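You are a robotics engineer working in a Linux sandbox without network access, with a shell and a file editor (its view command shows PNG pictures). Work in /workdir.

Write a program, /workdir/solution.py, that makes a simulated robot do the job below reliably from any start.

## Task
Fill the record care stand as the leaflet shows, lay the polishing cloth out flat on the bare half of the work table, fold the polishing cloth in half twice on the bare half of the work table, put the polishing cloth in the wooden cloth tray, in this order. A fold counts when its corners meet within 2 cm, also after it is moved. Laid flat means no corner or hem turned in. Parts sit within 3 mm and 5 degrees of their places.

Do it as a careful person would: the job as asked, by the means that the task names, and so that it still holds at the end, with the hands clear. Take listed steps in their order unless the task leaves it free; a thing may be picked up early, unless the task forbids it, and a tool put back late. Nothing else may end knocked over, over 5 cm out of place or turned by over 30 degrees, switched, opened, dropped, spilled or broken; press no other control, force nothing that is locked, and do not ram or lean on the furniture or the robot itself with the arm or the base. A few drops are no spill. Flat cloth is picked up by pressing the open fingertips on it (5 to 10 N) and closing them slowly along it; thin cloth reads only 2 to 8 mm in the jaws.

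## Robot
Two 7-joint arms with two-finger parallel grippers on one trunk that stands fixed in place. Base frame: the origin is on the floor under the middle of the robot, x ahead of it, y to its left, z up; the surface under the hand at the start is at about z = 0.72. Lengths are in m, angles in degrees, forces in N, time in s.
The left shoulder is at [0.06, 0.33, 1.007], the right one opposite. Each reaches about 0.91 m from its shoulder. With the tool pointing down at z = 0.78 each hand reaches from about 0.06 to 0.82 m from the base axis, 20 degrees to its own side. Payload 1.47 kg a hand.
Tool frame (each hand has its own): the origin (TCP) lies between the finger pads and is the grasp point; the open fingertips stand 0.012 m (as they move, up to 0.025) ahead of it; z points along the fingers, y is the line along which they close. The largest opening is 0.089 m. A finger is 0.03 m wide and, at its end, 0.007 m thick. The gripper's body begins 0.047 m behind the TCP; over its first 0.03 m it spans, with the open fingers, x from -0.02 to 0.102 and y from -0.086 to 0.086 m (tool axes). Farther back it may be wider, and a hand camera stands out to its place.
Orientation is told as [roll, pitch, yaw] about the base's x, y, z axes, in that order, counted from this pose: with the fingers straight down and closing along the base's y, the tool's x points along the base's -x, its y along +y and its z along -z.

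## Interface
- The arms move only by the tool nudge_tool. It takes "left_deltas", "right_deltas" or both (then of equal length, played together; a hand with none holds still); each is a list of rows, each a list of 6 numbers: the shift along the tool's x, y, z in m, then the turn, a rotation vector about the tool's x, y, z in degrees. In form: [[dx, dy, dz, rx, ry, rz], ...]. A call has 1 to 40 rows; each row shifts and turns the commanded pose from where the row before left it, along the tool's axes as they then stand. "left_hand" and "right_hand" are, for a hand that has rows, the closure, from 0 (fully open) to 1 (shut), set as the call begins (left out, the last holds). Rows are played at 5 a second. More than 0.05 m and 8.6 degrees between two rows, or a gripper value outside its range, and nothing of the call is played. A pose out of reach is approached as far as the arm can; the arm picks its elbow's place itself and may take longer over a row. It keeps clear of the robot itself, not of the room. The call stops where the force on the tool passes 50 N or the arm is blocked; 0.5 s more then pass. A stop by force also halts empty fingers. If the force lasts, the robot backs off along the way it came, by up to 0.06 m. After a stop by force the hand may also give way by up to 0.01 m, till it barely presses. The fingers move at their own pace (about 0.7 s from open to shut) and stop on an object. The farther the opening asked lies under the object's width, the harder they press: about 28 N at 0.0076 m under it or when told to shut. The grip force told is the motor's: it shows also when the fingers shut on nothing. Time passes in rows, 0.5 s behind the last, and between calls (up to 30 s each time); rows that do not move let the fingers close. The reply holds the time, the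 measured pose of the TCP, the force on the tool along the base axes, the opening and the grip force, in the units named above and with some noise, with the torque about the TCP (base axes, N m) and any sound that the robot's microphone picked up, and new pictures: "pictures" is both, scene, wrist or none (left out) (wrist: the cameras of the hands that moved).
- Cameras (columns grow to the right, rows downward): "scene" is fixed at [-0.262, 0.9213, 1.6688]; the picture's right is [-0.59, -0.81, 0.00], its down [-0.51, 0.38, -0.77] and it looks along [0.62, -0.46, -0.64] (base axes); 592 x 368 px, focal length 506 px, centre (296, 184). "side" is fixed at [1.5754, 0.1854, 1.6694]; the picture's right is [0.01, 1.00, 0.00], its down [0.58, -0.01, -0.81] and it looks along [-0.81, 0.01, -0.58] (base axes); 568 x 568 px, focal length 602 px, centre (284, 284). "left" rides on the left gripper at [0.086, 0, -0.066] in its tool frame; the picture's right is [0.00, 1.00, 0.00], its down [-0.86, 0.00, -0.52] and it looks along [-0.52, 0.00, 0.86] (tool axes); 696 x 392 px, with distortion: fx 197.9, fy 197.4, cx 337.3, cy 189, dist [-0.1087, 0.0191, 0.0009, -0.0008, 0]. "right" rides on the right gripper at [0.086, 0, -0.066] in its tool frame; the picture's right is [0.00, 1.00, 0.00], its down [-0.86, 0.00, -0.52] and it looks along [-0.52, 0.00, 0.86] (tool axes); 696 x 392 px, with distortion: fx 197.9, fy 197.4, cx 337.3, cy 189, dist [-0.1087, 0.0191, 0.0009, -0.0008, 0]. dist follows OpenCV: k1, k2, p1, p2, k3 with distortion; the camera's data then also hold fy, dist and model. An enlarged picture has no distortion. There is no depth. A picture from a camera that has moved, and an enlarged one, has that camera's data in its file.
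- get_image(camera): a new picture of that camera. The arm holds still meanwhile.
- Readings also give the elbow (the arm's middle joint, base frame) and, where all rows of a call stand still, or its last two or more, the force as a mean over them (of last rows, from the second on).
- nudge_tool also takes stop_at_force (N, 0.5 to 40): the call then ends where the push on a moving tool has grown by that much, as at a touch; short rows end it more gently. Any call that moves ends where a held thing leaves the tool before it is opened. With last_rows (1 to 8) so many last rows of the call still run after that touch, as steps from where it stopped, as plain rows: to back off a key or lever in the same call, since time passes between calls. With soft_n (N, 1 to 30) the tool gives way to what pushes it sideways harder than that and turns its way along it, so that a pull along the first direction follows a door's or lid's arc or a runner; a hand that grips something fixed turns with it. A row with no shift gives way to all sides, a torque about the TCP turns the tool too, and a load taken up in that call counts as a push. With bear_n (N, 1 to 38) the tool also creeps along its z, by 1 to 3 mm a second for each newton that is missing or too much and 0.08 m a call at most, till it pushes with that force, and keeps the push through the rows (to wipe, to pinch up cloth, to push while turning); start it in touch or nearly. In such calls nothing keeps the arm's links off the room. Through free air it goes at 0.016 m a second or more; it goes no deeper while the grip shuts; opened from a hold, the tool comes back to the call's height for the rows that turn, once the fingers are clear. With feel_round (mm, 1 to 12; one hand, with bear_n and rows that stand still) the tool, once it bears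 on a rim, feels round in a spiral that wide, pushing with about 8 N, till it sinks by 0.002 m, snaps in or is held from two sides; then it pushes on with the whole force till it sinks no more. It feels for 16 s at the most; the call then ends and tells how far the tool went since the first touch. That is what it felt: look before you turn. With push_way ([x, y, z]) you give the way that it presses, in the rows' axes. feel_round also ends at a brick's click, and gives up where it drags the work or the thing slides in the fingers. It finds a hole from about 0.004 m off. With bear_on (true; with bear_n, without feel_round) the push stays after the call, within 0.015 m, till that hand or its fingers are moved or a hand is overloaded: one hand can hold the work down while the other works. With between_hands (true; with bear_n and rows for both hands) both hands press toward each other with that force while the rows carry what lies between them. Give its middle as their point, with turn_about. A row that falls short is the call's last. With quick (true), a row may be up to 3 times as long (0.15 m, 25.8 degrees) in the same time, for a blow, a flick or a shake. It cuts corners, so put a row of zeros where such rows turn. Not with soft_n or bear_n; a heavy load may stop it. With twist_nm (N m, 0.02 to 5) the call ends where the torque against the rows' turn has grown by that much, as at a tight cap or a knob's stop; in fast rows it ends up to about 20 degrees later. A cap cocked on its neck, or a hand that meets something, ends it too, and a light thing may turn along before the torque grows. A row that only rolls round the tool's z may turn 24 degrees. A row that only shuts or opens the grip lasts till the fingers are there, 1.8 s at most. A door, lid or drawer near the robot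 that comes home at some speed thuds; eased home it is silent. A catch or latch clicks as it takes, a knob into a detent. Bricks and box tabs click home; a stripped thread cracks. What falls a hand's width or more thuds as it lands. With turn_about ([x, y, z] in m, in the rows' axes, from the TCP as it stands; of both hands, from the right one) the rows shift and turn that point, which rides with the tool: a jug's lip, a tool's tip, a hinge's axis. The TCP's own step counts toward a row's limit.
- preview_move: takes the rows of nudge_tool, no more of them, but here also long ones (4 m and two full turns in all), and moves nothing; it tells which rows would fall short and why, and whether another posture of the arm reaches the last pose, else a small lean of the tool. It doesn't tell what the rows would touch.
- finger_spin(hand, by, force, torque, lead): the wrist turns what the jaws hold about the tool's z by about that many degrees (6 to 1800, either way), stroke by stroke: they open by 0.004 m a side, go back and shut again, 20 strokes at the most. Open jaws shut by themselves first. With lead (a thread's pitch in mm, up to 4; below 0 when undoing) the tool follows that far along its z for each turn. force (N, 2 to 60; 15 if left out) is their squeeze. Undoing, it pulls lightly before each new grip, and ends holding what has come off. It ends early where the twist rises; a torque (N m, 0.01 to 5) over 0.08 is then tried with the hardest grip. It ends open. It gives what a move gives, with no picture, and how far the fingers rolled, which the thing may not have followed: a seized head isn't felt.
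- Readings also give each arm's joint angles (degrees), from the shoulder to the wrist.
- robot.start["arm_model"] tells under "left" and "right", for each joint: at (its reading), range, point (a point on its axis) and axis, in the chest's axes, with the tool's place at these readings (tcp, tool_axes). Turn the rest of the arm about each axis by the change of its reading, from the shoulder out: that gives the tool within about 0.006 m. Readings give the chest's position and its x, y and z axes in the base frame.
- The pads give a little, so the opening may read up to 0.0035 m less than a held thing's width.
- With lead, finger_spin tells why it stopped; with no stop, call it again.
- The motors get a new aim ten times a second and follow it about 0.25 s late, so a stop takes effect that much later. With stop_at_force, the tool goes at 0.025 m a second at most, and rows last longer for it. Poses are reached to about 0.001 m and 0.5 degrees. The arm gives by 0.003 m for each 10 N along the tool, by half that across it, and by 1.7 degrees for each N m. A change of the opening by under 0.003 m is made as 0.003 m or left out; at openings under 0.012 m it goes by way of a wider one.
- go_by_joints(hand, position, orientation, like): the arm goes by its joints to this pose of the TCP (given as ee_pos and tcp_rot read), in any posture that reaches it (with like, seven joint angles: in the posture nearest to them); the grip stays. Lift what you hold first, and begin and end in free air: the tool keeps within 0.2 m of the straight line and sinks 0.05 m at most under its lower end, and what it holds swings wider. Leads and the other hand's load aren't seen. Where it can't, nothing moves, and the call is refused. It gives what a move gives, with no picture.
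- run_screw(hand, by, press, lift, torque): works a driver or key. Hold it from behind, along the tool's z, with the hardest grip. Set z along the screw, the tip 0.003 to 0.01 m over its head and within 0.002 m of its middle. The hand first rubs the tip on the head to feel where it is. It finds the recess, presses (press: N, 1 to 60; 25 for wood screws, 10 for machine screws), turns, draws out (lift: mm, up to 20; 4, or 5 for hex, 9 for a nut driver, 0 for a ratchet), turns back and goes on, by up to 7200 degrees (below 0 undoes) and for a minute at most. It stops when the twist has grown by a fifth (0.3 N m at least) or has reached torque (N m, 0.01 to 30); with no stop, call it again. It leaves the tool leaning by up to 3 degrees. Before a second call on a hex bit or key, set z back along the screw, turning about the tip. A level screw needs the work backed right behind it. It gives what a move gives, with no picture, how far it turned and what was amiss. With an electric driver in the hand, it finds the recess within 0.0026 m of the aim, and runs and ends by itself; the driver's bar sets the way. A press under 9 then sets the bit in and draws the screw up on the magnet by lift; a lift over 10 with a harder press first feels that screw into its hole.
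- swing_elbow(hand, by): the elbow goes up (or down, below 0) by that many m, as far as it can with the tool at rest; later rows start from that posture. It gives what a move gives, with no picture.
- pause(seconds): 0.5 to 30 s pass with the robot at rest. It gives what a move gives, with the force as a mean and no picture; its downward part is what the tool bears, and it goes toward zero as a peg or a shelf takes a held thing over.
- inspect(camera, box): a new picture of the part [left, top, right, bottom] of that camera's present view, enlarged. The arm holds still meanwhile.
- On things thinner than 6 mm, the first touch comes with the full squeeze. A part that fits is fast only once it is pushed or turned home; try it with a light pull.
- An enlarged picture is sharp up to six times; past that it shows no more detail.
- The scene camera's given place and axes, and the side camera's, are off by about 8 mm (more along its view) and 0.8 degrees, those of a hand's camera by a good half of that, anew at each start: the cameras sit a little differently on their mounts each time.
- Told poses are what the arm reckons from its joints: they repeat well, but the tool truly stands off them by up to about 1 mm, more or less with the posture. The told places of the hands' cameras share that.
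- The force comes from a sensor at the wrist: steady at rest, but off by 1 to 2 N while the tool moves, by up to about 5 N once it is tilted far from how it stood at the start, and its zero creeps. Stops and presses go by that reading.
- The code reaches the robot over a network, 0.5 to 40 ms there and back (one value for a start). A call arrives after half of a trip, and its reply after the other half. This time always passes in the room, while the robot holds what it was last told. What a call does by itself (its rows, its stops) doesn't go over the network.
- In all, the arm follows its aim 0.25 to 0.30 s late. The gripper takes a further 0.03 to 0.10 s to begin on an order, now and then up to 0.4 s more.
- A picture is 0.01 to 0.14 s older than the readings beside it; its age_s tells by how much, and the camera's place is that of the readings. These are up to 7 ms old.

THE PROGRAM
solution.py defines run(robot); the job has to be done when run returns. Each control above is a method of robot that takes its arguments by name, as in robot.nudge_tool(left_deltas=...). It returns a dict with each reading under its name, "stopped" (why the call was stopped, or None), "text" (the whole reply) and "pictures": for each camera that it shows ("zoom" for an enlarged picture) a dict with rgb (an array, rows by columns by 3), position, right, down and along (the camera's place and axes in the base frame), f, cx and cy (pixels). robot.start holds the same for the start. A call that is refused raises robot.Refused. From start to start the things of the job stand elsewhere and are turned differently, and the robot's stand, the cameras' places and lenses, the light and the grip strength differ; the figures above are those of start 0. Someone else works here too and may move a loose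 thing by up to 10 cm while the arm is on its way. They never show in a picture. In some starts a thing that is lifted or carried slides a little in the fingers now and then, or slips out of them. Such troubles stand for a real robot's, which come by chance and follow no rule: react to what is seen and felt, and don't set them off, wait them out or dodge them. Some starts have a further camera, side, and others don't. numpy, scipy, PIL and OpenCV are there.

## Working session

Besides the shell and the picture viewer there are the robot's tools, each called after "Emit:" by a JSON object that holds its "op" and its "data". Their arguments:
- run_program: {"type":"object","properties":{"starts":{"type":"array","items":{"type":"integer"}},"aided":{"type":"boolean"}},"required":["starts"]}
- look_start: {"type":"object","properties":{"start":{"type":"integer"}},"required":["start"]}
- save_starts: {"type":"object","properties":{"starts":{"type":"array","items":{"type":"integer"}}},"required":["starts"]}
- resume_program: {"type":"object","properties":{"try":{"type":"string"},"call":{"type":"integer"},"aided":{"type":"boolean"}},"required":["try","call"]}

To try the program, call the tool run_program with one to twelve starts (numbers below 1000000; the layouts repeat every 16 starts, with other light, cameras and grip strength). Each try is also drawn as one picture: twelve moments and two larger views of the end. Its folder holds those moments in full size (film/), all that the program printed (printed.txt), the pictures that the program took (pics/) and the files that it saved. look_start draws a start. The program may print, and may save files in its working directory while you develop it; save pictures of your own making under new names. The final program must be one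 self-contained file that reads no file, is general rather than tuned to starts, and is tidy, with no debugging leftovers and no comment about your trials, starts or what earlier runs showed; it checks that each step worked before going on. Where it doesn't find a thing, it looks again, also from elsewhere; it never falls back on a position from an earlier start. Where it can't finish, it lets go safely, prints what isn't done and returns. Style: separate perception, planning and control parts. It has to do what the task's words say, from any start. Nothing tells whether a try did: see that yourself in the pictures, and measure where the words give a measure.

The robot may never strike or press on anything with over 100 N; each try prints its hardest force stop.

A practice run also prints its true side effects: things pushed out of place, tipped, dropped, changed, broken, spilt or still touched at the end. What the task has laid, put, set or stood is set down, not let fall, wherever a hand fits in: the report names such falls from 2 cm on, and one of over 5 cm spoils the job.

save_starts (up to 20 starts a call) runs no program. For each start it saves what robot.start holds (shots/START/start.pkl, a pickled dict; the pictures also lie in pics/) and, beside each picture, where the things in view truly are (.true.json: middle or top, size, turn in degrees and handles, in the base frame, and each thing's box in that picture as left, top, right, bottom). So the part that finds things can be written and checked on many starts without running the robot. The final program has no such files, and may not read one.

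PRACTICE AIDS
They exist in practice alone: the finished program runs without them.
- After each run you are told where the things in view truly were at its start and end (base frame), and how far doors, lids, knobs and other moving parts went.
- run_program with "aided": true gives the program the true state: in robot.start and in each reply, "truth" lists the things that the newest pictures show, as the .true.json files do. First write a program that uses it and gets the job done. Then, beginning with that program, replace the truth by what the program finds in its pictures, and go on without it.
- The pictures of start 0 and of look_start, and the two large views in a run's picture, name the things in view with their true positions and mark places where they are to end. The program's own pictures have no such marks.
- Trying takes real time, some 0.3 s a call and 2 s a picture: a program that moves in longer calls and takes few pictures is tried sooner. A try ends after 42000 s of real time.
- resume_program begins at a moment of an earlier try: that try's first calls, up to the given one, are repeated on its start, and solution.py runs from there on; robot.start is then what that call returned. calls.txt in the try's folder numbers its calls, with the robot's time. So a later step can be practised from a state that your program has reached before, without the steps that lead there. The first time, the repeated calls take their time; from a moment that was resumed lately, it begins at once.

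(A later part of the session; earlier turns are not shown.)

```bash
cd /workdir && ls && wc -l src/*.py dbg.py lib.py && cat build.py && cat src/a_head.py src/b_geometry.py src/b_things.py
```

```text
__pycache__
build.py
cal_test.py
col.py
colstat.py
dbg.py
dev.py
dims.json
dims.py
last.py
lib.py
mont.py
ortho.py
pics
runs
shots
solution.py
src
start0
summ.py
t.py
t2.py
v
   13 src/a_head.py
  204 src/b_geometry.py
  113 src/b_things.py
  296 src/c_edges.py
  119 src/e_plan.py
   97 src/g_control.py
  289 src/h_stand.py
    5 src/z_run.py
   58 dbg.py
   22 lib.py
 1216 total
import glob,sys
# build.py final | build.py [extra files...]
parts=[open(f).read().strip('\n') for f in sorted(glob.glob('/workdir/src/*.py'))]
text='\n\n\n'.join(parts)+'\n'
if sys.argv[1:]!=['final']:
    for f in sys.argv[1:]: text+='\n\n'+open(f).read()
    text+=open('/workdir/dbg.py').read()
open('/workdir/solution.py','w').write(text); compile(text,'solution.py','exec'); print(len(text.splitlines()),'lines')
"""Fill the record care stand, then lay the polishing cloth flat, fold it twice and put it in its tray.

The file has five parts: geometry, what is known of the things, perception, planning and control,
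followed by the steps of the job. Lengths are in m and angles in degrees unless a comment says otherwise.
"""

from dataclasses import dataclass

import cv2
import numpy as np
from scipy import ndimage
from scipy.spatial.transform import Rotation

# ======================================================================================
# Geometry
# ======================================================================================

UP = np.array([0.0, 0.0, 1.0])
FINGERS_DOWN = np.diag([-1.0, 1.0, -1.0])


def turned(vector):
    """Rotation matrix of a rotation vector in radians."""
    return cv2.Rodrigues(np.asarray(vector, float))[0]


def about_up(degrees):
    return turned(UP * np.radians(degrees))


def tool_axes(roll=0.0, pitch=0.0, yaw=0.0):
    """The tool's axes (columns, base frame) for an orientation as the robot tells it."""
    return Rotation.from_euler("xyz", [roll, pitch, yaw], degrees=True).as_matrix() @ FINGERS_DOWN


def heading(vector):
    return float(np.degrees(np.arctan2(vector[1], vector[0])))


def wrapped(degrees, period=360.0):
    return (degrees + period / 2) % period - period / 2


def unit(vector):
    vector = np.asarray(vector, float)
    return vector / np.maximum(np.linalg.norm(vector, axis=-1, keepdims=True), 1e-12)


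def at_height(point, z):
    return np.array([point[0], point[1], z], float)


def apart(a, b):
    """Level distance between two points."""
    return float(np.hypot(a[0] - b[0], a[1] - b[1]))


def circle(count):
    """So many level unit vectors, evenly spread."""
    angle = np.linspace(0, 2 * np.pi, count, endpoint=False)
    return np.c_[np.cos(angle), np.sin(angle), np.zeros(count)]


def around(point, half, height=0.0):
    """The corners of a level square about a point, and of the same square higher up."""
    return np.array([point + np.array([x, y, z]) for x in (-half, half) for y in (-half, half) for z in (0, height)])


class Shape:
    """A rigid thing in its own frame, with z up from its foot. All sizes are given in mm.

    cylinders (x, y, radius, z0, z1) and boxes (x0, x1, y0, y1, z0, z1) are its bulk. The outlines of the
    cylinders, the circles in rims (x, y, radius, z) and the level rectangles in frames (x0, x1, y0, y1, z)
    are the edges that a camera sees. spots gives, for each of its colours (the main one first), circles
    (x, y, radius, z) of that colour."""

    def __init__(self, cylinders=(), boxes=(), rims=(), frames=(), spots=None):
        self.cylinders = np.array(cylinders, float).reshape(-1, 5) / 1000
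        self.boxes = np.array(boxes, float).reshape(-1, 6) / 1000
        self.rims = np.array(rims, float).reshape(-1, 4) / 1000
        self.frames = np.array(frames, float).reshape(-1, 5) / 1000
        self.spots = {colour: np.vstack([[x, y, z] + radius * circle(12 if radius else 2) for x, y, radius, z in circles]) / 1000
                      for colour, circles in (spots or {}).items()}
        self.height = max([*self.cylinders[:, 4], *self.boxes[:, 5]])

    def edges(self, eye):
        """Points on the edges as seen from eye, and the edges' directions there."""
        points, ways = [], []
        for x, y, radius, z in self.rims:
            ring = circle(36 if radius > 0.006 else 12)
            points.append([x, y, z] + radius * ring)
            ways.append(np.cross(UP, ring))
        for x, y, radius, z0, z1 in self.cylinders:
            towards = np.arctan2(eye[1] - y, eye[0] - x)
            spread = np.arccos(min(radius / max(apart(eye, (x, y)), 1e-6), 1.0))
            heights = np.linspace(z0, z1, 14 if z1 - z0 > 0.03 else 7)[1:-1]
            for angle in (towards - spread, towards + spread):
                points.append(np.c_[np.tile([x + radius * np.cos(angle), y + radius * np.sin(angle)], (len(heights), 1)), heights])
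                ways.append(np.tile(UP, (len(heights), 1)))
        for x0, x1, y0, y1, z in self.frames:
            corners = np.array([[x0, y0, z], [x1, y0, z], [x1, y1, z], [x0, y1, z]])
            for a, b in zip(corners, np.roll(corners, -1, axis=0)):
                share = np.linspace(0.12, 0.88, 32 if apart(a, b) > 0.1 else 16)[:, None]
                points.append(a + share * (b - a))
                ways.append(np.tile(unit(b - a), (len(share), 1)))
        return np.vstack(points), np.vstack(ways)

    def skin(self, spacing=0.006):
        """Points spread over the surface of the bulk."""
        def steps(low, high):
            return np.linspace(low, high, 2 + int((high - low) / spacing))

        points = []
        for x, y, radius, z0, z1 in self.cylinders:
            points += [[x, y, z] + radius * circle(4 + int(2 * np.pi * radius / spacing)) for z in steps(z0, z1)]
        for box in self.boxes:
            grid = np.stack(np.meshgrid(*map(steps, box[0::2], box[1::2])), axis=-1).reshape(-1, 3)
            points.append(grid[((grid == box[0::2]) | (grid == box[1::2])).any(axis=1)])
        return np.vstack(points)

    def distance(self, points):
        """Distance of each point from the bulk, below zero inside it."""
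        gaps = []
        for x, y, radius, z0, z1 in self.cylinders:
            gaps.append(np.c_[np.hypot(points[:, 0] - x, points[:, 1] - y) - radius,
                              np.maximum(z0 - points[:, 2], points[:, 2] - z1)])
        for box in self.boxes:
            gaps.append(np.maximum(box[0::2] - points, points - box[1::2]))
        return np.min([np.linalg.norm(np.maximum(g, 0), axis=1) + np.minimum(g.max(axis=1), 0) for g in gaps], axis=0)

    def hides(self, points, eye, margin):
        """Whether the bulk, grown by margin, lies between each point and the eye."""
        ray = eye - points
        ray = np.where(np.abs(ray) < 1e-9, 1e-9, ray)
        hidden = np.zeros(len(points), bool)
        for x, y, radius, z0, z1 in self.cylinders:
            ends = (np.array([[z0 - margin], [z1 + margin]]) - points[:, 2]) / ray[:, 2]
            first, last = np.maximum(ends.min(axis=0), 0), np.minimum(ends.max(axis=0), 1)
            offset = points[:, :2] - [x, y]
            nearest = np.clip(-(offset * ray[:, :2]).sum(axis=1) / (ray[:, :2] ** 2).sum(axis=1), first, last)
            hidden |= (first < last) & (np.linalg.norm(offset + nearest[:, None] * ray[:, :2], axis=1) < radius + margin)
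        for box in self.boxes:
            low, high = (box[0::2] - margin - points) / ray, (box[1::2] + margin - points) / ray
            hidden |= np.maximum(np.minimum(low, high).max(axis=1), 0) < np.minimum(np.maximum(low, high).min(axis=1), 1)
        return hidden


class Pose:
    """A place (at) and a set of axes (columns)."""

    def __init__(self, at, axes=None):
        self.at = np.array(at, float)
        self.axes = np.eye(3) if axes is None else np.array(axes, float)

    def world(self, points):
        return self.at + np.asarray(points) @ self.axes.T

    def local(self, points):
        return (np.asarray(points) - self.at) @ self.axes

    def carrying(self, relative):
        """Where something is that has the given pose relative to this one."""
        return Pose(self.world(relative.at), self.axes @ relative.axes)

    def relative(self, other):
        """The other pose as seen from this one."""
        return Pose(self.local(other.at), self.axes.T @ other.axes)

    def inverse(self):
        return self.relative(Pose(np.zeros(3)))

    def shifted(self, shift):
        return Pose(self.at + shift, self.axes)

    def turn_to(self, other):
        """The rotation vector, in this pose's axes and in degrees, that leads to the other's axes."""
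        return Rotation.from_matrix(self.axes.T @ other.axes).as_rotvec(degrees=True)

    def toward(self, other, share):
        return Pose(self.at + share * (other.at - self.at), self.axes @ turned(np.radians(share * self.turn_to(other))))


class Body(Pose):
    """A shape at a pose: at is its foot."""

    def __init__(self, shape, at, axes=None):
        super().__init__(at, axes)
        self.shape = shape

    @property
    def yaw(self):
        return heading(self.axes[:, 0])

    @property
    def tilt(self):
        return float(np.degrees(np.arccos(np.clip(self.axes[2, 2], -1, 1))))

    @property
    def middle(self):
        return self.world(UP * self.shape.height / 2)

    def put(self, pose):
        return Body(self.shape, pose.at, pose.axes)

    def moved(self, change):
        """The body shifted by change[:3] and turned about its middle by change[3:], both in base axes."""
        turn = turned(change[3:])
        return Body(self.shape, self.middle + change[:3] + turn @ (self.at - self.middle), turn @ self.axes)

    def skin(self, spacing=0.006):
        return self.world(self.shape.skin(spacing))

    def distance(self, points):
        return self.shape.distance(self.local(points))

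    def hides(self, points, eye, margin):
        return self.shape.hides(self.local(points), self.local(eye), margin)
# ======================================================================================
# What is known of the things: their sizes and colours, and the leaflet's steps
# ======================================================================================

TABLE_Z = 0.72
TABLE = Body(Shape(boxes=[(0, 2000, -2000, 2000, -50, 0)]), (0, 0, TABLE_Z))

BOARD = Shape(boxes=[(-150, 150, -120, 120, 0, 28)], frames=[(-149.2, 149.2, -119.3, 119.3, 28)])
BOARD_Z = TABLE_Z + BOARD.height

# The stand's x points from the trough to the wells, its y from the pins to the wells.
STAND = Shape(
    cylinders=[(22, -72, 3, 9, 24), (-28, -24, 3, 9, 23.5)],
    boxes=[(-55, 55, -108, 108, 0, 7.5), (2, 55, 5, 108, 0, 24), (-16, 1, 5, 108, 0, 17.5), (-55, -46, 5, 108, 0, 17.5),
           (-46, -16, 5, 10.5, 0, 17.5), (-46, -16, 102.5, 108, 0, 17.5), (-50, -14, -99, -63, 0, 13.8)],
    rims=[(28, 80, 18.8, 23.6), (28, 28, 12.4, 23.6), (-32, -81, 15.8, 13.8), (-32, -81, 19.5, 13.8),
          (22, -72, 2.4, 23.8), (-28, -24, 2.5, 23.2)],
    frames=[(-55, 55, -108.3, 108.3, 7.2), (2, 55, 5, 108, 23.6), (-46.1, -15.9, 10.4, 102.6, 17.3)],
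    spots={"walnut": [(10, -40, 12, 8), (30, -90, 10, 8), (-25, -48, 8, 8), (28, 51, 6, 24), (-8, 40, 4, 18)]})
STAND_FLOOR = 0.008

# The room behind the stand is kept free: the leaflet leans there. In the stand's frame.
LEAFLET = Shape(boxes=[(76, 300, -330, 330, -28, 50), (92, 300, -330, 330, 50, 130), (112, 300, -330, 330, 130, 250)])


@dataclass(frozen=True, eq=False)
class Part:
    """A part of the stand. seat is its place in the stand's frame and depth how far it sinks into or over
    its holder. Each of its holds, the best first, is a width and the fingertips' height above its foot.
    A part that isn't round is taken across its x, at one of the given shifts along its y."""
    name: str
    shape: Shape
    seat: tuple
    depth: float
    holds: tuple
    shifts: tuple = ()

    @property
    def is_round(self):
        return not self.shifts


PARTS = (
    Part("record wash bottle",
         Shape(cylinders=[(0, 0, 17.9, 0, 75), (0, 0, 10.1, 81, 105)],
               rims=[(0, 0, 17.85, 0.5), (0, 0, 17.9, 20), (0, 0, 17.9, 65.7), (0, 0, 10.1, 81), (0, 0, 10.1, 104)],
               spots={"blue": [(0, 0, 14.5, 79), (0, 0, 18, 70), (0, 0, 18, 10)]}),
         seat=(0.028, 0.080), depth=0.016, holds=((0.036, 0.045),)),
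    Part("stylus fluid vial",
         Shape(cylinders=[(0, 0, 11.45, 0, 41), (0, 0, 7.9, 46, 64)],
               rims=[(0, 0, 11.45, 0.5), (0, 0, 11.45, 10.2), (0, 0, 11.45, 35), (0, 0, 7.9, 46), (0, 0, 7.9, 62.7)],
               spots={"green": [(0, 0, 9.8, 43.5), (0, 0, 11.5, 38.5), (0, 0, 11.5, 5)]}),
         seat=(0.028, 0.028), depth=0.016, holds=((0.023, 0.022), (0.023, 0.029), (0.016, 0.047))),
    Part("record weight",
         Shape(cylinders=[(0, 0, 27.5, 0, 14), (0, 0, 15.6, 17.4, 36)],
               rims=[(0, 0, 27.3, 14), (0, 0, 15.6, 17.4), (0, 0, 15.6, 35)],
               spots={"steel": [(0, 0, 22, 16), (0, 0, 10, 36), (0, 0, 4, 36)]}),
         seat=(0.022, -0.072), depth=0.016, holds=((0.032, 0.020),)),
    Part("single adaptor",
         Shape(cylinders=[(0, 0, 18.85, 0, 12.6)],
               rims=[(0, 0, 18.85, 0), (0, 0, 18.85, 12.6), (0, 0, 3.45, 12.6), (0, 0, 3.45, 0)],
               spots={"yellow": [(0, 0, 15, 13), (0, 0, 8, 13), (0, 0, 15, 0), (0, 0, 8, 0)]}),
         seat=(-0.028, -0.024), depth=0.016, holds=((0.038, 0.003),)),
    Part("velvet record brush",
         Shape(boxes=[(-13.6, 13.6, -44.4, 44.4, 0, 29.5)],
               frames=[(-13.2, 13.2, -44, 44, 0.6), (-13.3, 13.3, -44.1, 44.1, 9.8), (-13.1, 13.1, -44.2, 44.2, 29.1)],
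               spots={"beech": [(0, -34, 7, 30), (0, 0, 8, 30), (0, 34, 7, 30)],
                      "velvet": [(x, y, 0, 5) for x in (-8, 0, 8) for y in (-44.2, 44.2)]}),
         seat=(-0.031, 0.0565), depth=0.010, holds=((0.028, 0.014), (0.028, 0.018)),
         shifts=(0, -0.008, 0.008, -0.016, 0.016, -0.022, 0.022)),
    Part("bubble level",
         Shape(cylinders=[(0, 0, 14.7, 0, 17.8)],
               rims=[(0, 0, 14.6, 0.5), (0, 0, 13.1, 18), (0, 0, 4.8, 18)],
               spots={"lime": [(0, 0, 10.5, 18), (0, 0, 8, 18)]}),
         seat=(-0.032, -0.081), depth=0.006, holds=((0.030, 0.0085),)),
)

CREAM = np.array([1.0, 0.955, 0.845])

# Green over red and blue over red of each colour, once the board's top is balanced to CREAM.
COLOURS = {
    "blue": ((1.1, 9.0), (1.35, 9.0)),
    "green": ((1.3, 9.0), (0.5, 2.2)),
    "lime": ((1.02, 1.3), (0.0, 0.58)),
    "yellow": ((0.70, 0.99), (0.0, 0.38)),
    "steel": ((0.92, 1.12), (0.895, 1.3)),
    "beech": ((0.80, 0.90), (0.53, 0.71)),
    "velvet": ((0.1, 0.62), (0.2, 0.9)),
    "walnut": ((0.58, 0.755), (0.30, 0.60)),
}

WIDEST_GAP = 0.089
SHOULDERS = {"left": np.array([0.06, 0.33, 1.007]), "right": np.array([0.06, -0.33, 1.007])}
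SIDES = {"left": 1.0, "right": -1.0}
HAND_CAMERA = Pose([0.086, 0.0, -0.066], np.c_[[0, 1, 0], [-0.855, 0, -0.518], [-0.518, 0, 0.855]])


def fingertip_reach(gap):
    """Tool z of the fingertips at an opening: the fingers swing on links and reach farther as they shut."""
    return float(np.sqrt(0.055 ** 2 - (gap / 2 - 0.009) ** 2) - 0.030)


def hand_shape(gap, whole=True):
    """The gripper in the tool's frame: fingers, links and body, and if whole also camera, cable box and wrist."""
    tip, half, links = 1000 * fingertip_reach(gap), 500 * gap, 58 + 310 * gap
    boxes = [(-8, 8, -links, links, -80, -48), (-26, 26, -52, 52, -110, -47)]
    for low, high, wide, thick in ((0, 9, 16, 9), (9, 22, 16, 16), (22, 39, 16, 23), (39, 50, 11, 30), (50, 72, 10, 35)):
        boxes += [(-wide, wide, half, half + thick, tip - high, tip - low),
                  (-wide, wide, -half - thick, -half, tip - high, tip - low)]
    if not whole:
        return Shape(boxes=boxes)
    return Shape(boxes=[*boxes, (68, 110, -17, 17, -102, -46), (30, 80, -10, 10, -130, -90), (-60, -30, -18, 18, -135, -85)],
                 cylinders=[(0, 0, 50, -260, -110)])
```

```bash
cd /workdir && cat src/c_edges.py
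```

```text
# ======================================================================================
# Perception: cameras and the fit of known shapes to the edges in pictures
# ======================================================================================

class Camera:
    """What has been learnt of a camera: how far it sits off its told place and axes (a shift and a rotation
    vector in its own axes), and the gains that take out its colour cast."""

    def __init__(self):
        self.mount = np.zeros(6)
        self.gains = np.ones(3, np.float32)


class View:
    """An undistorted picture with the camera that took it. screens are bodies that block its sight."""

    def __init__(self, picture, camera, screens=()):
        self.rgb = np.asarray(picture["rgb"], np.float32)
        self.tones = cv2.GaussianBlur(np.log(self.rgb + 25.0), (0, 0), 0.8)
        self.focal = float(picture["f"])
        self.centre = np.array([picture["cx"], picture["cy"]], float) - 0.5
        self.told_eye = np.array(picture["position"], float)
        self.told_axes = np.c_[picture["right"], picture["down"], picture["along"]].astype(float)
        self.camera = camera
        self.screens = list(screens)
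        self.masks = {}

    def pose(self, mount=None):
        mount = self.camera.mount if mount is None else mount
        return self.told_eye + self.told_axes @ mount[:3], self.told_axes @ turned(mount[3:])

    @property
    def eye(self):
        return self.pose()[0]

    def project(self, points, mount=None):
        eye, axes = self.pose(mount)
        seen = (np.asarray(points) - eye) @ axes
        return self.centre + self.focal * seen[..., :2] / np.maximum(seen[..., 2:], 1e-3)

    def on_plane(self, pixels, z):
        eye, axes = self.pose()
        pixels = np.atleast_2d(pixels)
        rays = np.c_[(pixels - self.centre) / self.focal, np.ones(len(pixels))] @ axes.T
        return eye + rays * ((z - eye[2]) / np.minimum(rays[:, 2], -1e-3))[:, None]

    def shows(self, points, others=(), border=4):
        """Whether each point is in the picture and not behind the fingers or one of the other bodies."""
        pixels = self.project(points)
        visible = ((pixels > border) & (pixels < np.array(self.rgb.shape[1::-1]) - 1 - border)).all(axis=1)
        for screen in self.screens:
            visible &= ~screen.hides(points, self.eye, 0.001)
        for body in others:
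            visible &= ~body.hides(points, self.eye, -0.0007)
        return visible

    def ratios(self):
        """Green over red and blue over red at each pixel."""
        colours = cv2.GaussianBlur(self.rgb, (0, 0), 1.0) * self.camera.gains + 1.0
        return colours[..., 1] / colours[..., 0], colours[..., 2] / colours[..., 0]

    def mask(self, colour):
        if colour not in self.masks:
            inside = [(ratio > low) & (ratio < high) for ratio, (low, high) in zip(self.ratios(), COLOURS[colour])]
            self.masks[colour] = (inside[0] & inside[1]).astype(np.float32)
        return self.masks[colour]

    def edge_tensor(self, blur):
        """The products of the colour slopes across and down the picture, averaged over blur pixels."""
        across, down = (cv2.Sobel(self.tones, cv2.CV_32F, *order, scale=1 / 8) for order in ((1, 0), (0, 1)))
        tensor = np.dstack([(a * b).sum(axis=2) for a, b in ((across, across), (across, down), (down, down))])
        tensor /= (tensor[..., :1] + tensor[..., 2:] + 0.04 ** 2)
        return cv2.GaussianBlur(tensor, (0, 0), blur) * max(1.0, blur / 1.2)


def sample(image, pixels):
    """The image's values at an array of pixel places (rows, columns, 2); zero outside it."""
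    pixels = np.asarray(pixels, np.float32)
    return cv2.remap(image, pixels[..., 0], pixels[..., 1], cv2.INTER_LINEAR)


def visible_edges(view, body, others):
    """The body's edge points (in its own frame) that the view shows, and the edges' directions in the picture."""
    points, ways = body.shape.edges(body.local(view.eye))
    visible = view.shows(body.world(points), [body, *others])
    points, ways = points[visible], ways[visible]
    return points, unit(view.project(body.world(points + 1e-4 * ways)) - view.project(body.world(points)))


class EdgeMatches:
    """The visible edge points of a body in a view, each with the picture edge found next to it."""

    def __init__(self, view, body, others, search):
        self.view = view
        self.points, along = visible_edges(view, body, others)
        self.normals = np.c_[-along[:, 1], along[:, 0]]
        pixels = view.project(body.world(self.points))
        self.found, self.weights = pixels, np.zeros(len(pixels))
        if len(pixels) == 0:
            return
        scale = view.focal / np.linalg.norm(body.world(self.points) - view.eye, axis=1)
        reach = np.maximum(search * scale, 2.0)
        steps = np.arange(-np.ceil(reach.max()) - 1, np.ceil(reach.max()) + 1.1, 0.5)
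        across = pixels[:, None] + steps[None, :, None] * self.normals[:, None]
        profile = sum(sample(view.tones, across + side * along[:, None]) for side in (-1.5, 0, 1.5)) / 3
        slope = np.linalg.norm(profile[:, 2:] - profile[:, :-2], axis=2)
        inner, steps = slope[:, 1:-1], steps[2:-2]
        peak = (inner >= slope[:, :-2]) & (inner > slope[:, 2:]) & (np.abs(steps) <= reach[:, None])
        merit = peak * np.sqrt(np.minimum(inner, 0.25)) * np.exp(-0.5 * (steps / reach[:, None]) ** 2)
        best, rows = merit.argmax(axis=1), np.arange(len(pixels))
        before, top, after = (slope[rows, best + k] for k in range(3))
        offset = steps[best] + 0.25 * (before - after) / np.minimum(before - 2 * top + after, -1e-9)
        self.weights = (merit[rows, best] > 0) * np.clip((top - 0.015) / 0.06, 0, 1)
        self.found = pixels + np.where(self.weights > 0, offset, 0)[:, None] * self.normals

    def misses(self, body, mount=None):
        """How many pixels each edge point lies off its picture edge."""
        return ((self.view.project(body.world(self.points), mount) - self.found) * self.normals).sum(axis=1)


def solve(residuals, spread, scale):
    """Robust least squares. spread is how far each unknown is expected to move (zero holds it),
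    and residuals(change) gives misses and their weights; misses far beyond scale count for little."""
    free = np.flatnonzero(spread)
    change = np.zeros(len(spread))
    base, weights = residuals(change)
    nudges = 1e-3 * np.diag(spread)[free]
    jacobian = np.array([(residuals(nudge)[0] - base) / 1e-3 for nudge in nudges]).T
    steps = np.zeros(len(free))
    for soften in (8, 4, 2, 1, 1, 1):
        trust = weights / (1 + ((base + jacobian @ steps) / (soften * scale)) ** 2)
        steps = -np.linalg.solve(jacobian.T @ (trust[:, None] * jacobian) + 4 * np.eye(len(free)), jacobian.T @ (trust * base))
    change[free] = steps * spread[free]
    return change


LEVEL_SPREAD = np.array([0.005, 0.005, 0, 0, 0, 0.05])
FREE_SPREAD = np.array([0.005, 0.005, 0.005, 0.02, 0.02, 0.05])
MOUNT_SPREAD = np.array([0.004, 0.004, 0.004, 0.006, 0.006, 0.006])


def fit(body, view, others=(), spread=LEVEL_SPREAD, searches=(0.003, 0.003, 0.002, 0.0012, 0.001)):
    """The body, moved so that its edges meet those in the view."""
    for search in searches:
        match = EdgeMatches(view, body, others, search)
        if match.weights.sum() < 6:
            break
        body = body.moved(solve(lambda change: (match.misses(body.moved(change)), match.weights), spread, 0.7))
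    return body


def calibrate(sightings, bodies):
    """Finds the mount of a camera along with the level places of some bodies, and returns the bodies.
    Each sighting is a view and the bodies as they fit that view alone."""
    camera = sightings[0][0].camera
    matches = [(k, EdgeMatches(view, body, [*seen[:k], *seen[k + 1:]], 0.001))
               for view, seen in sightings for k, body in enumerate(seen)]
    weights = np.r_[np.concatenate([match.weights for _, match in matches]), np.ones(6)]

    def shifted(change):
        return [body.moved(step) for body, step in zip(bodies, change[6:].reshape(-1, 6))]

    def residuals(change):
        mount, moved = camera.mount + change[:6], shifted(change)
        return np.concatenate([*(match.misses(moved[k], mount) for k, match in matches), 0.5 * mount / MOUNT_SPREAD]), weights

    for scale in (8, 3, 1, 0.7, 0.7):
        change = solve(residuals, np.r_[MOUNT_SPREAD, np.tile(LEVEL_SPREAD, len(bodies))], scale)
        camera.mount, bodies = camera.mount + change[:6], shifted(change)
    return bodies


def evidence(view, body, others=()):
    """From 0 to 1, how well the view bears out the body: the share of its edges that are there, lessened
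    where its colour isn't. Zero where too little of it is in sight."""
    match = EdgeMatches(view, body, others, 0.001)
    if len(match.points) < 30:
        return 0.0
    near = max(1.0, 0.0006 * view.focal / np.linalg.norm(body.at - view.eye))
    edges = float(np.mean(match.weights * (np.abs(match.misses(body)) < near)))
    return edges * float(colour_agreement(view, body, np.zeros((1, 1, 3)), lambda spots: view.shows(spots, [body, *others]))[0])


def colour_agreement(view, body, shifts, in_sight):
    """From 0 to 1 for each shift of the body, how well the view has its colours at the spots that are in sight."""
    agreement = np.ones(len(shifts))
    for rank, (colour, spots) in enumerate(body.shape.spots.items()):
        spots = body.world(spots)
        spots = spots[in_sight(spots)]
        share = sample(view.mask(colour), view.project(spots + shifts)).mean(axis=1) if len(spots) > 3 else 0.25
        agreement *= np.clip(share / 0.55, 0.8 if rank else 0.0, 1.0)
    return agreement


def likely_places(view, guesses, reach, step, count):
    """The best few of the bodies that come from shifting the guesses by up to reach over a level grid."""
    offsets = np.arange(-reach, reach + step / 2, step)
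    grid = np.stack(np.meshgrid(offsets, offsets, [0.0], indexing="ij"), axis=-1).reshape(-1, 1, 3)
    shape = guesses[0].shape
    tensor = view.edge_tensor(max(0.8, 0.45 * step * view.focal / np.linalg.norm(guesses[0].at - view.eye)))
    scores = np.zeros((len(guesses), len(grid)))
    for guess, score in zip(guesses, scores):
        points, ways = shape.edges(guess.local(view.eye))
        unhidden = np.flatnonzero(~guess.hides(guess.world(points), view.eye, -0.0007))
        unhidden = unhidden[::1 + len(unhidden) // 120]
        points, ways = guess.world(points[unhidden]), ways[unhidden] @ guess.axes.T
        tinted = colour_agreement(view, guess, grid, lambda spots: ~guess.hides(spots, view.eye, -0.0007))
        worth = np.flatnonzero(tinted > 0.3)
        if len(worth):
            pixels = view.project(points + grid[worth])
            u, v = np.moveaxis(unit(view.project(points + 1e-4 * ways + grid[worth]) - pixels), -1, 0)
            xx, xy, yy = np.moveaxis(sample(tensor, pixels), -1, 0)
            crossing = (v * v - u * u) * (xx - yy) - 4 * u * v * xy
            score[worth] = np.clip(crossing, -0.2, 0.7).mean(axis=1) * tinted[worth]
    places = []
    for _ in range(count):
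        k, cell = np.unravel_index(scores.argmax(), scores.shape)
        if scores[k, cell] <= 0.02:
            break
        places.append(Body(shape, guesses[k].at + grid[cell, 0], guesses[k].axes))
        scores[:, np.linalg.norm(grid[:, 0] - grid[cell, 0], axis=1) < 2.1 * step] = 0
    return places


def joint_evidence(views, body, others=()):
    """The evidence of those views that have most of the body in sight; one view of several counts for less."""
    skin = body.skin(0.02)
    merits = [evidence(view, body, others) for view in views if len(views) == 1 or view.shows(skin, others).mean() > 0.6]
    return sum(merits) / (len(merits) + (0.3 if len(merits) < min(len(views), 2) else 0.0))


def locate(views, guesses, reach, others=(), enough=0.5, spread=LEVEL_SPREAD, possible=None):
    """The body that the views bear out best near any of the guesses, or None. possible tells where it can be."""
    step, count = (0.002, 3) if reach <= 0.03 else (0.004, 6)
    best = None
    for view in views:
        for place in likely_places(view, guesses, reach, step, count):
            body = fit(place, view, others, spread)
            merit = joint_evidence(views, body, others) if possible is None or possible(body) else 0.0
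            if merit >= enough:
                best, enough = body, merit
        if best is not None and enough > 0.65:
            break
    return best


def plan_image(view, image, centre, half, step, z):
    """The image as it lies on the level z about centre: rows go along x and columns along y.
    Also gives the place of each cell."""
    offsets = np.arange(-half, half + step / 2, step)
    places = np.stack(np.meshgrid(centre[0] + offsets, centre[1] + offsets, [z], indexing="ij"), axis=-1)[:, :, 0]
    return sample(image, view.project(places)), places


def find_board(view):
    """The care board, as a bright oblong with a dark one across one end, or None."""
    step = 0.005
    plan, places = plan_image(view, view.tones[..., 2], (0.7, 0.4), 0.5, step, BOARD_Z)
    known = view.shows(places.reshape(-1, 3)).reshape(plan.shape)
    if not known.any():
        return None
    plan = np.where(known, plan, np.median(plan[known])).astype(np.float32)
    offsets = np.arange(-0.19, 0.1901, step)
    cells = np.stack(np.meshgrid(offsets, offsets, [0.0], indexing="ij"), axis=-1)[:, :, 0]
    candidates = []
    for yaw in range(-40, 41, 4):
        x, y, _ = np.moveaxis(cells @ about_up(yaw), -1, 0)
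        pattern = (np.abs(x) < 0.15) & (np.abs(y) < 0.12) & ~((np.abs(x - 0.085) < 0.055) & (np.abs(y) < 0.108))
        match = cv2.matchTemplate(plan, pattern.astype(np.float32), cv2.TM_CCOEFF_NORMED)
        row, column = np.unravel_index(match.argmax(), match.shape)
        middle = places[row + len(offsets) // 2, column + len(offsets) // 2]
        candidates.append((match.max(), Body(BOARD, at_height(middle, TABLE_Z), about_up(yaw))))
    merit, board = max(candidates, key=lambda candidate: candidate[0])
    return board if merit > 0.4 else None


def sight_stand(view, board):
    """The board and the stand on it as they fit this view alone, whatever the camera's mount, or None."""
    guesses = [Body(STAND, board.world([0.085, 0, BOARD.height]), about_up(board.yaw + turn)) for turn in range(-30, 31, 2)]
    stand = locate([view], guesses[12:19], 0.03, (), 0.45, FREE_SPREAD) or locate([view], guesses, 0.13, (), 0.45, FREE_SPREAD)
    if stand is None:
        return None
    return [fit(board, view, [stand], FREE_SPREAD, (0.008, 0.005, 0.003, 0.002, 0.001)), stand]


def balance_colours(view, board):
    """Sets the camera's gains from the bare part of the board's top."""
    spots = board.world([[x, y, BOARD.height] for x in np.arange(-0.14, 0.02, 0.01) for y in np.arange(-0.11, 0.111, 0.01)])
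    spots = spots[view.shows(spots)]
    if len(spots) < 50:
        return
    colours = sample(view.rgb, view.project(spots)[None])[0] + 1.0
    pale = colours[:, 2] / colours[:, 0] > np.percentile(colours[:, 2] / colours[:, 0], 35)
    unclipped = pale & (colours.max(axis=1) < 250)
    colours = colours[unclipped if unclipped.sum() > 15 else pale]
    view.camera.gains = (CREAM / np.median(colours / colours[:, :1], axis=0)).astype(np.float32)
```

```bash
cd /workdir && cat src/e_plan.py src/g_control.py
```

```text
# ======================================================================================
# Planning: what the arms reach, how to take a part and which way to go
# ======================================================================================

ARM_LENGTH = 0.638


def stretch(side, pose):
    """How far the arm has to stretch from its shoulder for a pose of the tool."""
    along = pose.axes[:, 2]
    wrist = pose.at - 0.247 * along - SHOULDERS[side]
    return float(np.hypot(wrist @ along, np.linalg.norm(np.cross(wrist, along)) - 0.076))


def tool_yaw(axes):
    return heading(axes[:, 1]) - 90.0


def wrist_turn(side, pose):
    """The tool's yaw, counted outward from the line of the arm. The last joint's stop lies at zero."""
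    return (SIDES[side] * (tool_yaw(pose.axes) - heading(pose.at - SHOULDERS[side])) + 20.0) % 360.0 - 20.0


def reachable(side, pose):
    return stretch(side, pose) < ARM_LENGTH and 12 <= wrist_turn(side, pose) <= 215


def within_reach(side, pose):
    """The pose, with the fingers leaning away from the shoulder as much as the arm needs to get there."""
    hinge = np.cross(unit(at_height(pose.at - SHOULDERS[side], 0)), UP)
    for lean in range(0, 61):
        leaned = Pose(pose.at, turned(hinge * np.radians(lean)) @ pose.axes)
        if stretch(side, leaned) < ARM_LENGTH - 0.004:
            break
    return leaned


def look_pose(side, eye, target, turn):
    """A pose of the tool that has its camera at eye, its wrist turned by about turn, and target in the part
    of the picture that the gripper leaves free."""
    yaw = heading(eye - SHOULDERS[side]) + SIDES[side] * turn
    ahead = np.degrees(np.arctan2((target - eye) @ about_up(yaw)[:, 0], eye[2] - target[2]))
    axes = tool_axes(0, np.clip(14.0 - ahead, -30, 15), yaw)
    return within_reach(side, Pose(eye - axes @ HAND_CAMERA.at, axes))


def clearances(points, obstacles):
    """The least distance of the points from each obstacle."""
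    return np.array([obstacle.distance(points).min() for obstacle in obstacles])


def between(side, start, goal, spacing=0.03):
    """Poses from start (left out) to goal, along which the wrist doesn't pass its stop."""
    swing = SIDES[side] * (wrist_turn(side, goal) - wrist_turn(side, start))
    swing += wrapped(heading(goal.at - SHOULDERS[side]) - heading(start.at - SHOULDERS[side]))
    unswung = Pose(goal.at, about_up(-swing) @ goal.axes)
    count = 1 + int(max(np.linalg.norm(goal.at - start.at) / spacing, abs(swing) / 15))
    poses = [(share, start.toward(unswung, share)) for share in np.linspace(0, 1, count + 1)[1:]]
    return [Pose(pose.at, about_up(share * swing) @ pose.axes) for share, pose in poses]


def route(side, start, goal, skin, obstacles, margin):
    """Waypoints up, across and down, as low as keeps the skin (points in the tool's frame) off the obstacles."""
    for floor in np.arange(min(start.at[2], goal.at[2]), 1.1, 0.008):
        ends = [Pose(at_height(pose.at, max(pose.at[2], floor)), pose.axes) for pose in (start, goal)]
        across = [ends[0], *between(side, *ends)]
        if all(clearances(pose.world(skin), obstacles).min() > margin for pose in across):
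            break
    return [*across, goal]


@dataclass
class Grasp:
    """pose is the tool's pose relative to the part; width is the part's width between the fingers."""
    pose: Pose
    width: float

    @property
    def opening(self):
        return self.width + 0.014

    @property
    def release(self):
        return self.width + 0.006


def grasp_choices(part):
    """All the ways to take an upright part from above, each with a cost for being less sure."""
    for rank, (width, height) in enumerate(part.holds):
        for pitch in (0, -4, -8, -12, -16, -20, -25, 8, 16):
            lean = np.radians(abs(pitch))
            for yaw in range(0, 360, 6) if part.is_round else (90, 270):
                axes = tool_axes(0, pitch, yaw)
                for shift in part.shifts or (0.0,):
                    pad = np.array([0, shift, height + 0.016 * np.sin(lean) + 0.005 * np.cos(lean)])
                    at = pad - axes[:, 2] * (fingertip_reach(width) - 0.005)
                    yield Grasp(Pose(at, axes), width), 4 * rank + 0.4 * abs(pitch) + 150 * abs(shift)


def plan_grasp(side, part, origin, destination, obstacles):
    """The grasp that leaves the hand the most room both where the part is and where it goes, or None."""
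    skins, best, least = {}, None, np.inf
    wanted = np.array([0.003 if obstacle.shape is STAND else 0.011 for obstacle in obstacles])
    choices = [(grasp, cost + 0.02 * abs(wrist_turn(side, destination.carrying(grasp.pose)) - 45))
               for grasp, cost in grasp_choices(part)]
    for grasp, cost in sorted(choices, key=lambda choice: choice[1]):
        if cost >= least:
            break
        ends = [origin.carrying(grasp.pose), destination.carrying(grasp.pose)]
        if not all(reachable(side, end.shifted(UP * rise)) for end in ends for rise in (0, 0.05)):
            continue
        if grasp.width not in skins:
            skins[grasp.width] = [hand_shape(gap).skin(0.009) for gap in (grasp.opening, grasp.release)]
        rooms = np.array([clearances(np.vstack([end.world(skin), end.world(skin) + UP * 0.025]), obstacles)
                          for end, skin in zip(ends, skins[grasp.width])])
        cost += (0.3 * (1000 * np.maximum(wanted - rooms, 0)) ** 2).sum()
        if rooms.min() > -0.001 and cost < least:
            best, least = grasp, cost
    return best
# ======================================================================================
# Control: moving the hands and taking pictures
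# ======================================================================================

class Setback(Exception):
    """A step didn't work, but may work when it is tried again."""


class Unfinished(Exception):
    """The job can't be carried on."""


class Rig:
    """The robot, with its latest readings. Poses are in the base frame."""

    def __init__(self, robot):
        self.robot = robot
        self.readings = dict(robot.start)
        self.lenses = robot.start["pictures"]
        self.cameras = {name: Camera() for name in self.lenses}

    def call(self, control, **arguments):
        reply = getattr(self.robot, control)(**arguments)
        self.readings.update(reply)
        return reply

    def pose(self, side):
        return Pose(self.readings[f"{side}_ee_pos"], tool_axes(*self.readings[f"{side}_tcp_rot"]))

    def gap(self, side):
        return self.readings[f"{side}_finger_gap"]

    def force(self, side):
        return np.array(self.readings[f"{side}_wrist_force"])

    def move(self, paths, speed=0.2, gaps=None, rest=2, **options):
        """Moves each hand of paths through its waypoints (as many for each), starting and ending gently.
        gaps are openings to take as the move begins. Returns why the move was stopped, or None."""
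        tracks = {side: [self.pose(side), *path] for side, path in paths.items()}
        legs = np.max([[max(np.linalg.norm(b.at - a.at) * 5 / speed, np.linalg.norm(a.turn_to(b)) / 7.5) + 1e-6
                        for a, b in zip(track, track[1:])] for track in tracks.values()], axis=0)
        marks = np.r_[0, np.cumsum(legs)]
        count = int(np.ceil(marks[-1])) + (2 if marks[-1] > 1 else 0)
        paces = np.minimum(np.minimum(np.arange(count) + 1, count - np.arange(count)) / 3, 1)
        places = np.interp(np.cumsum(paces) / paces.sum() * marks[-1], marks, np.arange(len(marks)))
        rows = {}
        for side, track in tracks.items():
            legs_reached = np.minimum(places.astype(int), len(track) - 2)
            poses = [track[0], *(track[leg].toward(track[leg + 1], place - leg) for leg, place in zip(legs_reached, places))]
            rows[side] = [[*map(float, a.local(b.at)), *map(float, a.turn_to(b))] for a, b in zip(poses, poses[1:])]
        return self.play({side: rows[side] + [[0.0] * 6] * rest for side in rows}, gaps, **options)

    def play(self, rows, gaps=None, **options):
        closures = {f"{side}_hand": float(np.clip(1 - gap / WIDEST_GAP, 0, 1)) for side, gap in (gaps or {}).items()}
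        for first in range(0, len(next(iter(rows.values()))), 40):
            deltas = {f"{side}_deltas": side_rows[first:first + 40] for side, side_rows in rows.items()}
            stopped = self.call("nudge_tool", **deltas, **closures, **options)["stopped"]
            if stopped:
                return stopped
            closures = {}
        return None

    def hold(self, sides, rows=2, gap=None, **options):
        """Keeps the hands still for some rows, while their fingers go to the opening gap if one is given."""
        return self.play({side: [[0.0] * 6] * rows for side in sides}, None if gap is None else dict.fromkeys(sides, gap), **options)

    def settle(self, side, goal):
        """Takes out what is left sideways between the hand and a goal that it has nearly reached."""
        for _ in range(3):
            if apart(self.pose(side).at, goal.at) < 0.0006:
                break
            self.move({side: [goal]}, speed=0.05, rest=1)

    def take_posture(self, side, position, yaw):
        """Goes by the joints to a pose in free air, with the elbow up and the last joint on its outer side."""
        joints = [0, 0, 0, 90, 0, 90, -135]
        self.call("go_by_joints", hand=side, position=position, orientation=[0, 0, yaw], like=joints)

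    def look(self, name, points=None):
        """A view from a camera, enlarged to the given points, or of all that it sees."""
        lens = self.lenses[name]
        size = np.array(lens["rgb"].shape[1::-1])
        low, high = np.zeros(2), size
        if points is not None:
            camera = (self.pose(name).carrying(HAND_CAMERA) if name in SIDES
                      else Pose(lens["position"], np.c_[lens["right"], lens["down"], lens["along"]]))
            seen = camera.local(points)
            pixels = seen[:, :2] / np.maximum(seen[:, 2:], 0.02)
            squared = np.minimum((pixels ** 2).sum(axis=1, keepdims=True), 4.0)
            k1, k2 = lens.get("dist", (0, 0))[:2]
            pixels = np.clip(pixels * (1 + k1 * squared + k2 * squared ** 2) * lens["f"] + [lens["cx"], lens["cy"]], 0, size)
            half = size / 2 * np.clip((np.ptp(pixels, axis=0) / size).max(), 0.17, 1.0)
            middle = np.clip((pixels.min(axis=0) + pixels.max(axis=0)) / 2, half, size - half)
            low, high = middle - half, middle + half
        picture = self.call("inspect", camera=name, box=[int(round(edge)) for edge in (*low, *high)])["pictures"]["zoom"]
        hands = [Body(hand_shape(self.gap(side), side != name), self.pose(side).at, self.pose(side).axes) for side in SIDES]
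        return View(picture, self.cameras[name], hands)
```

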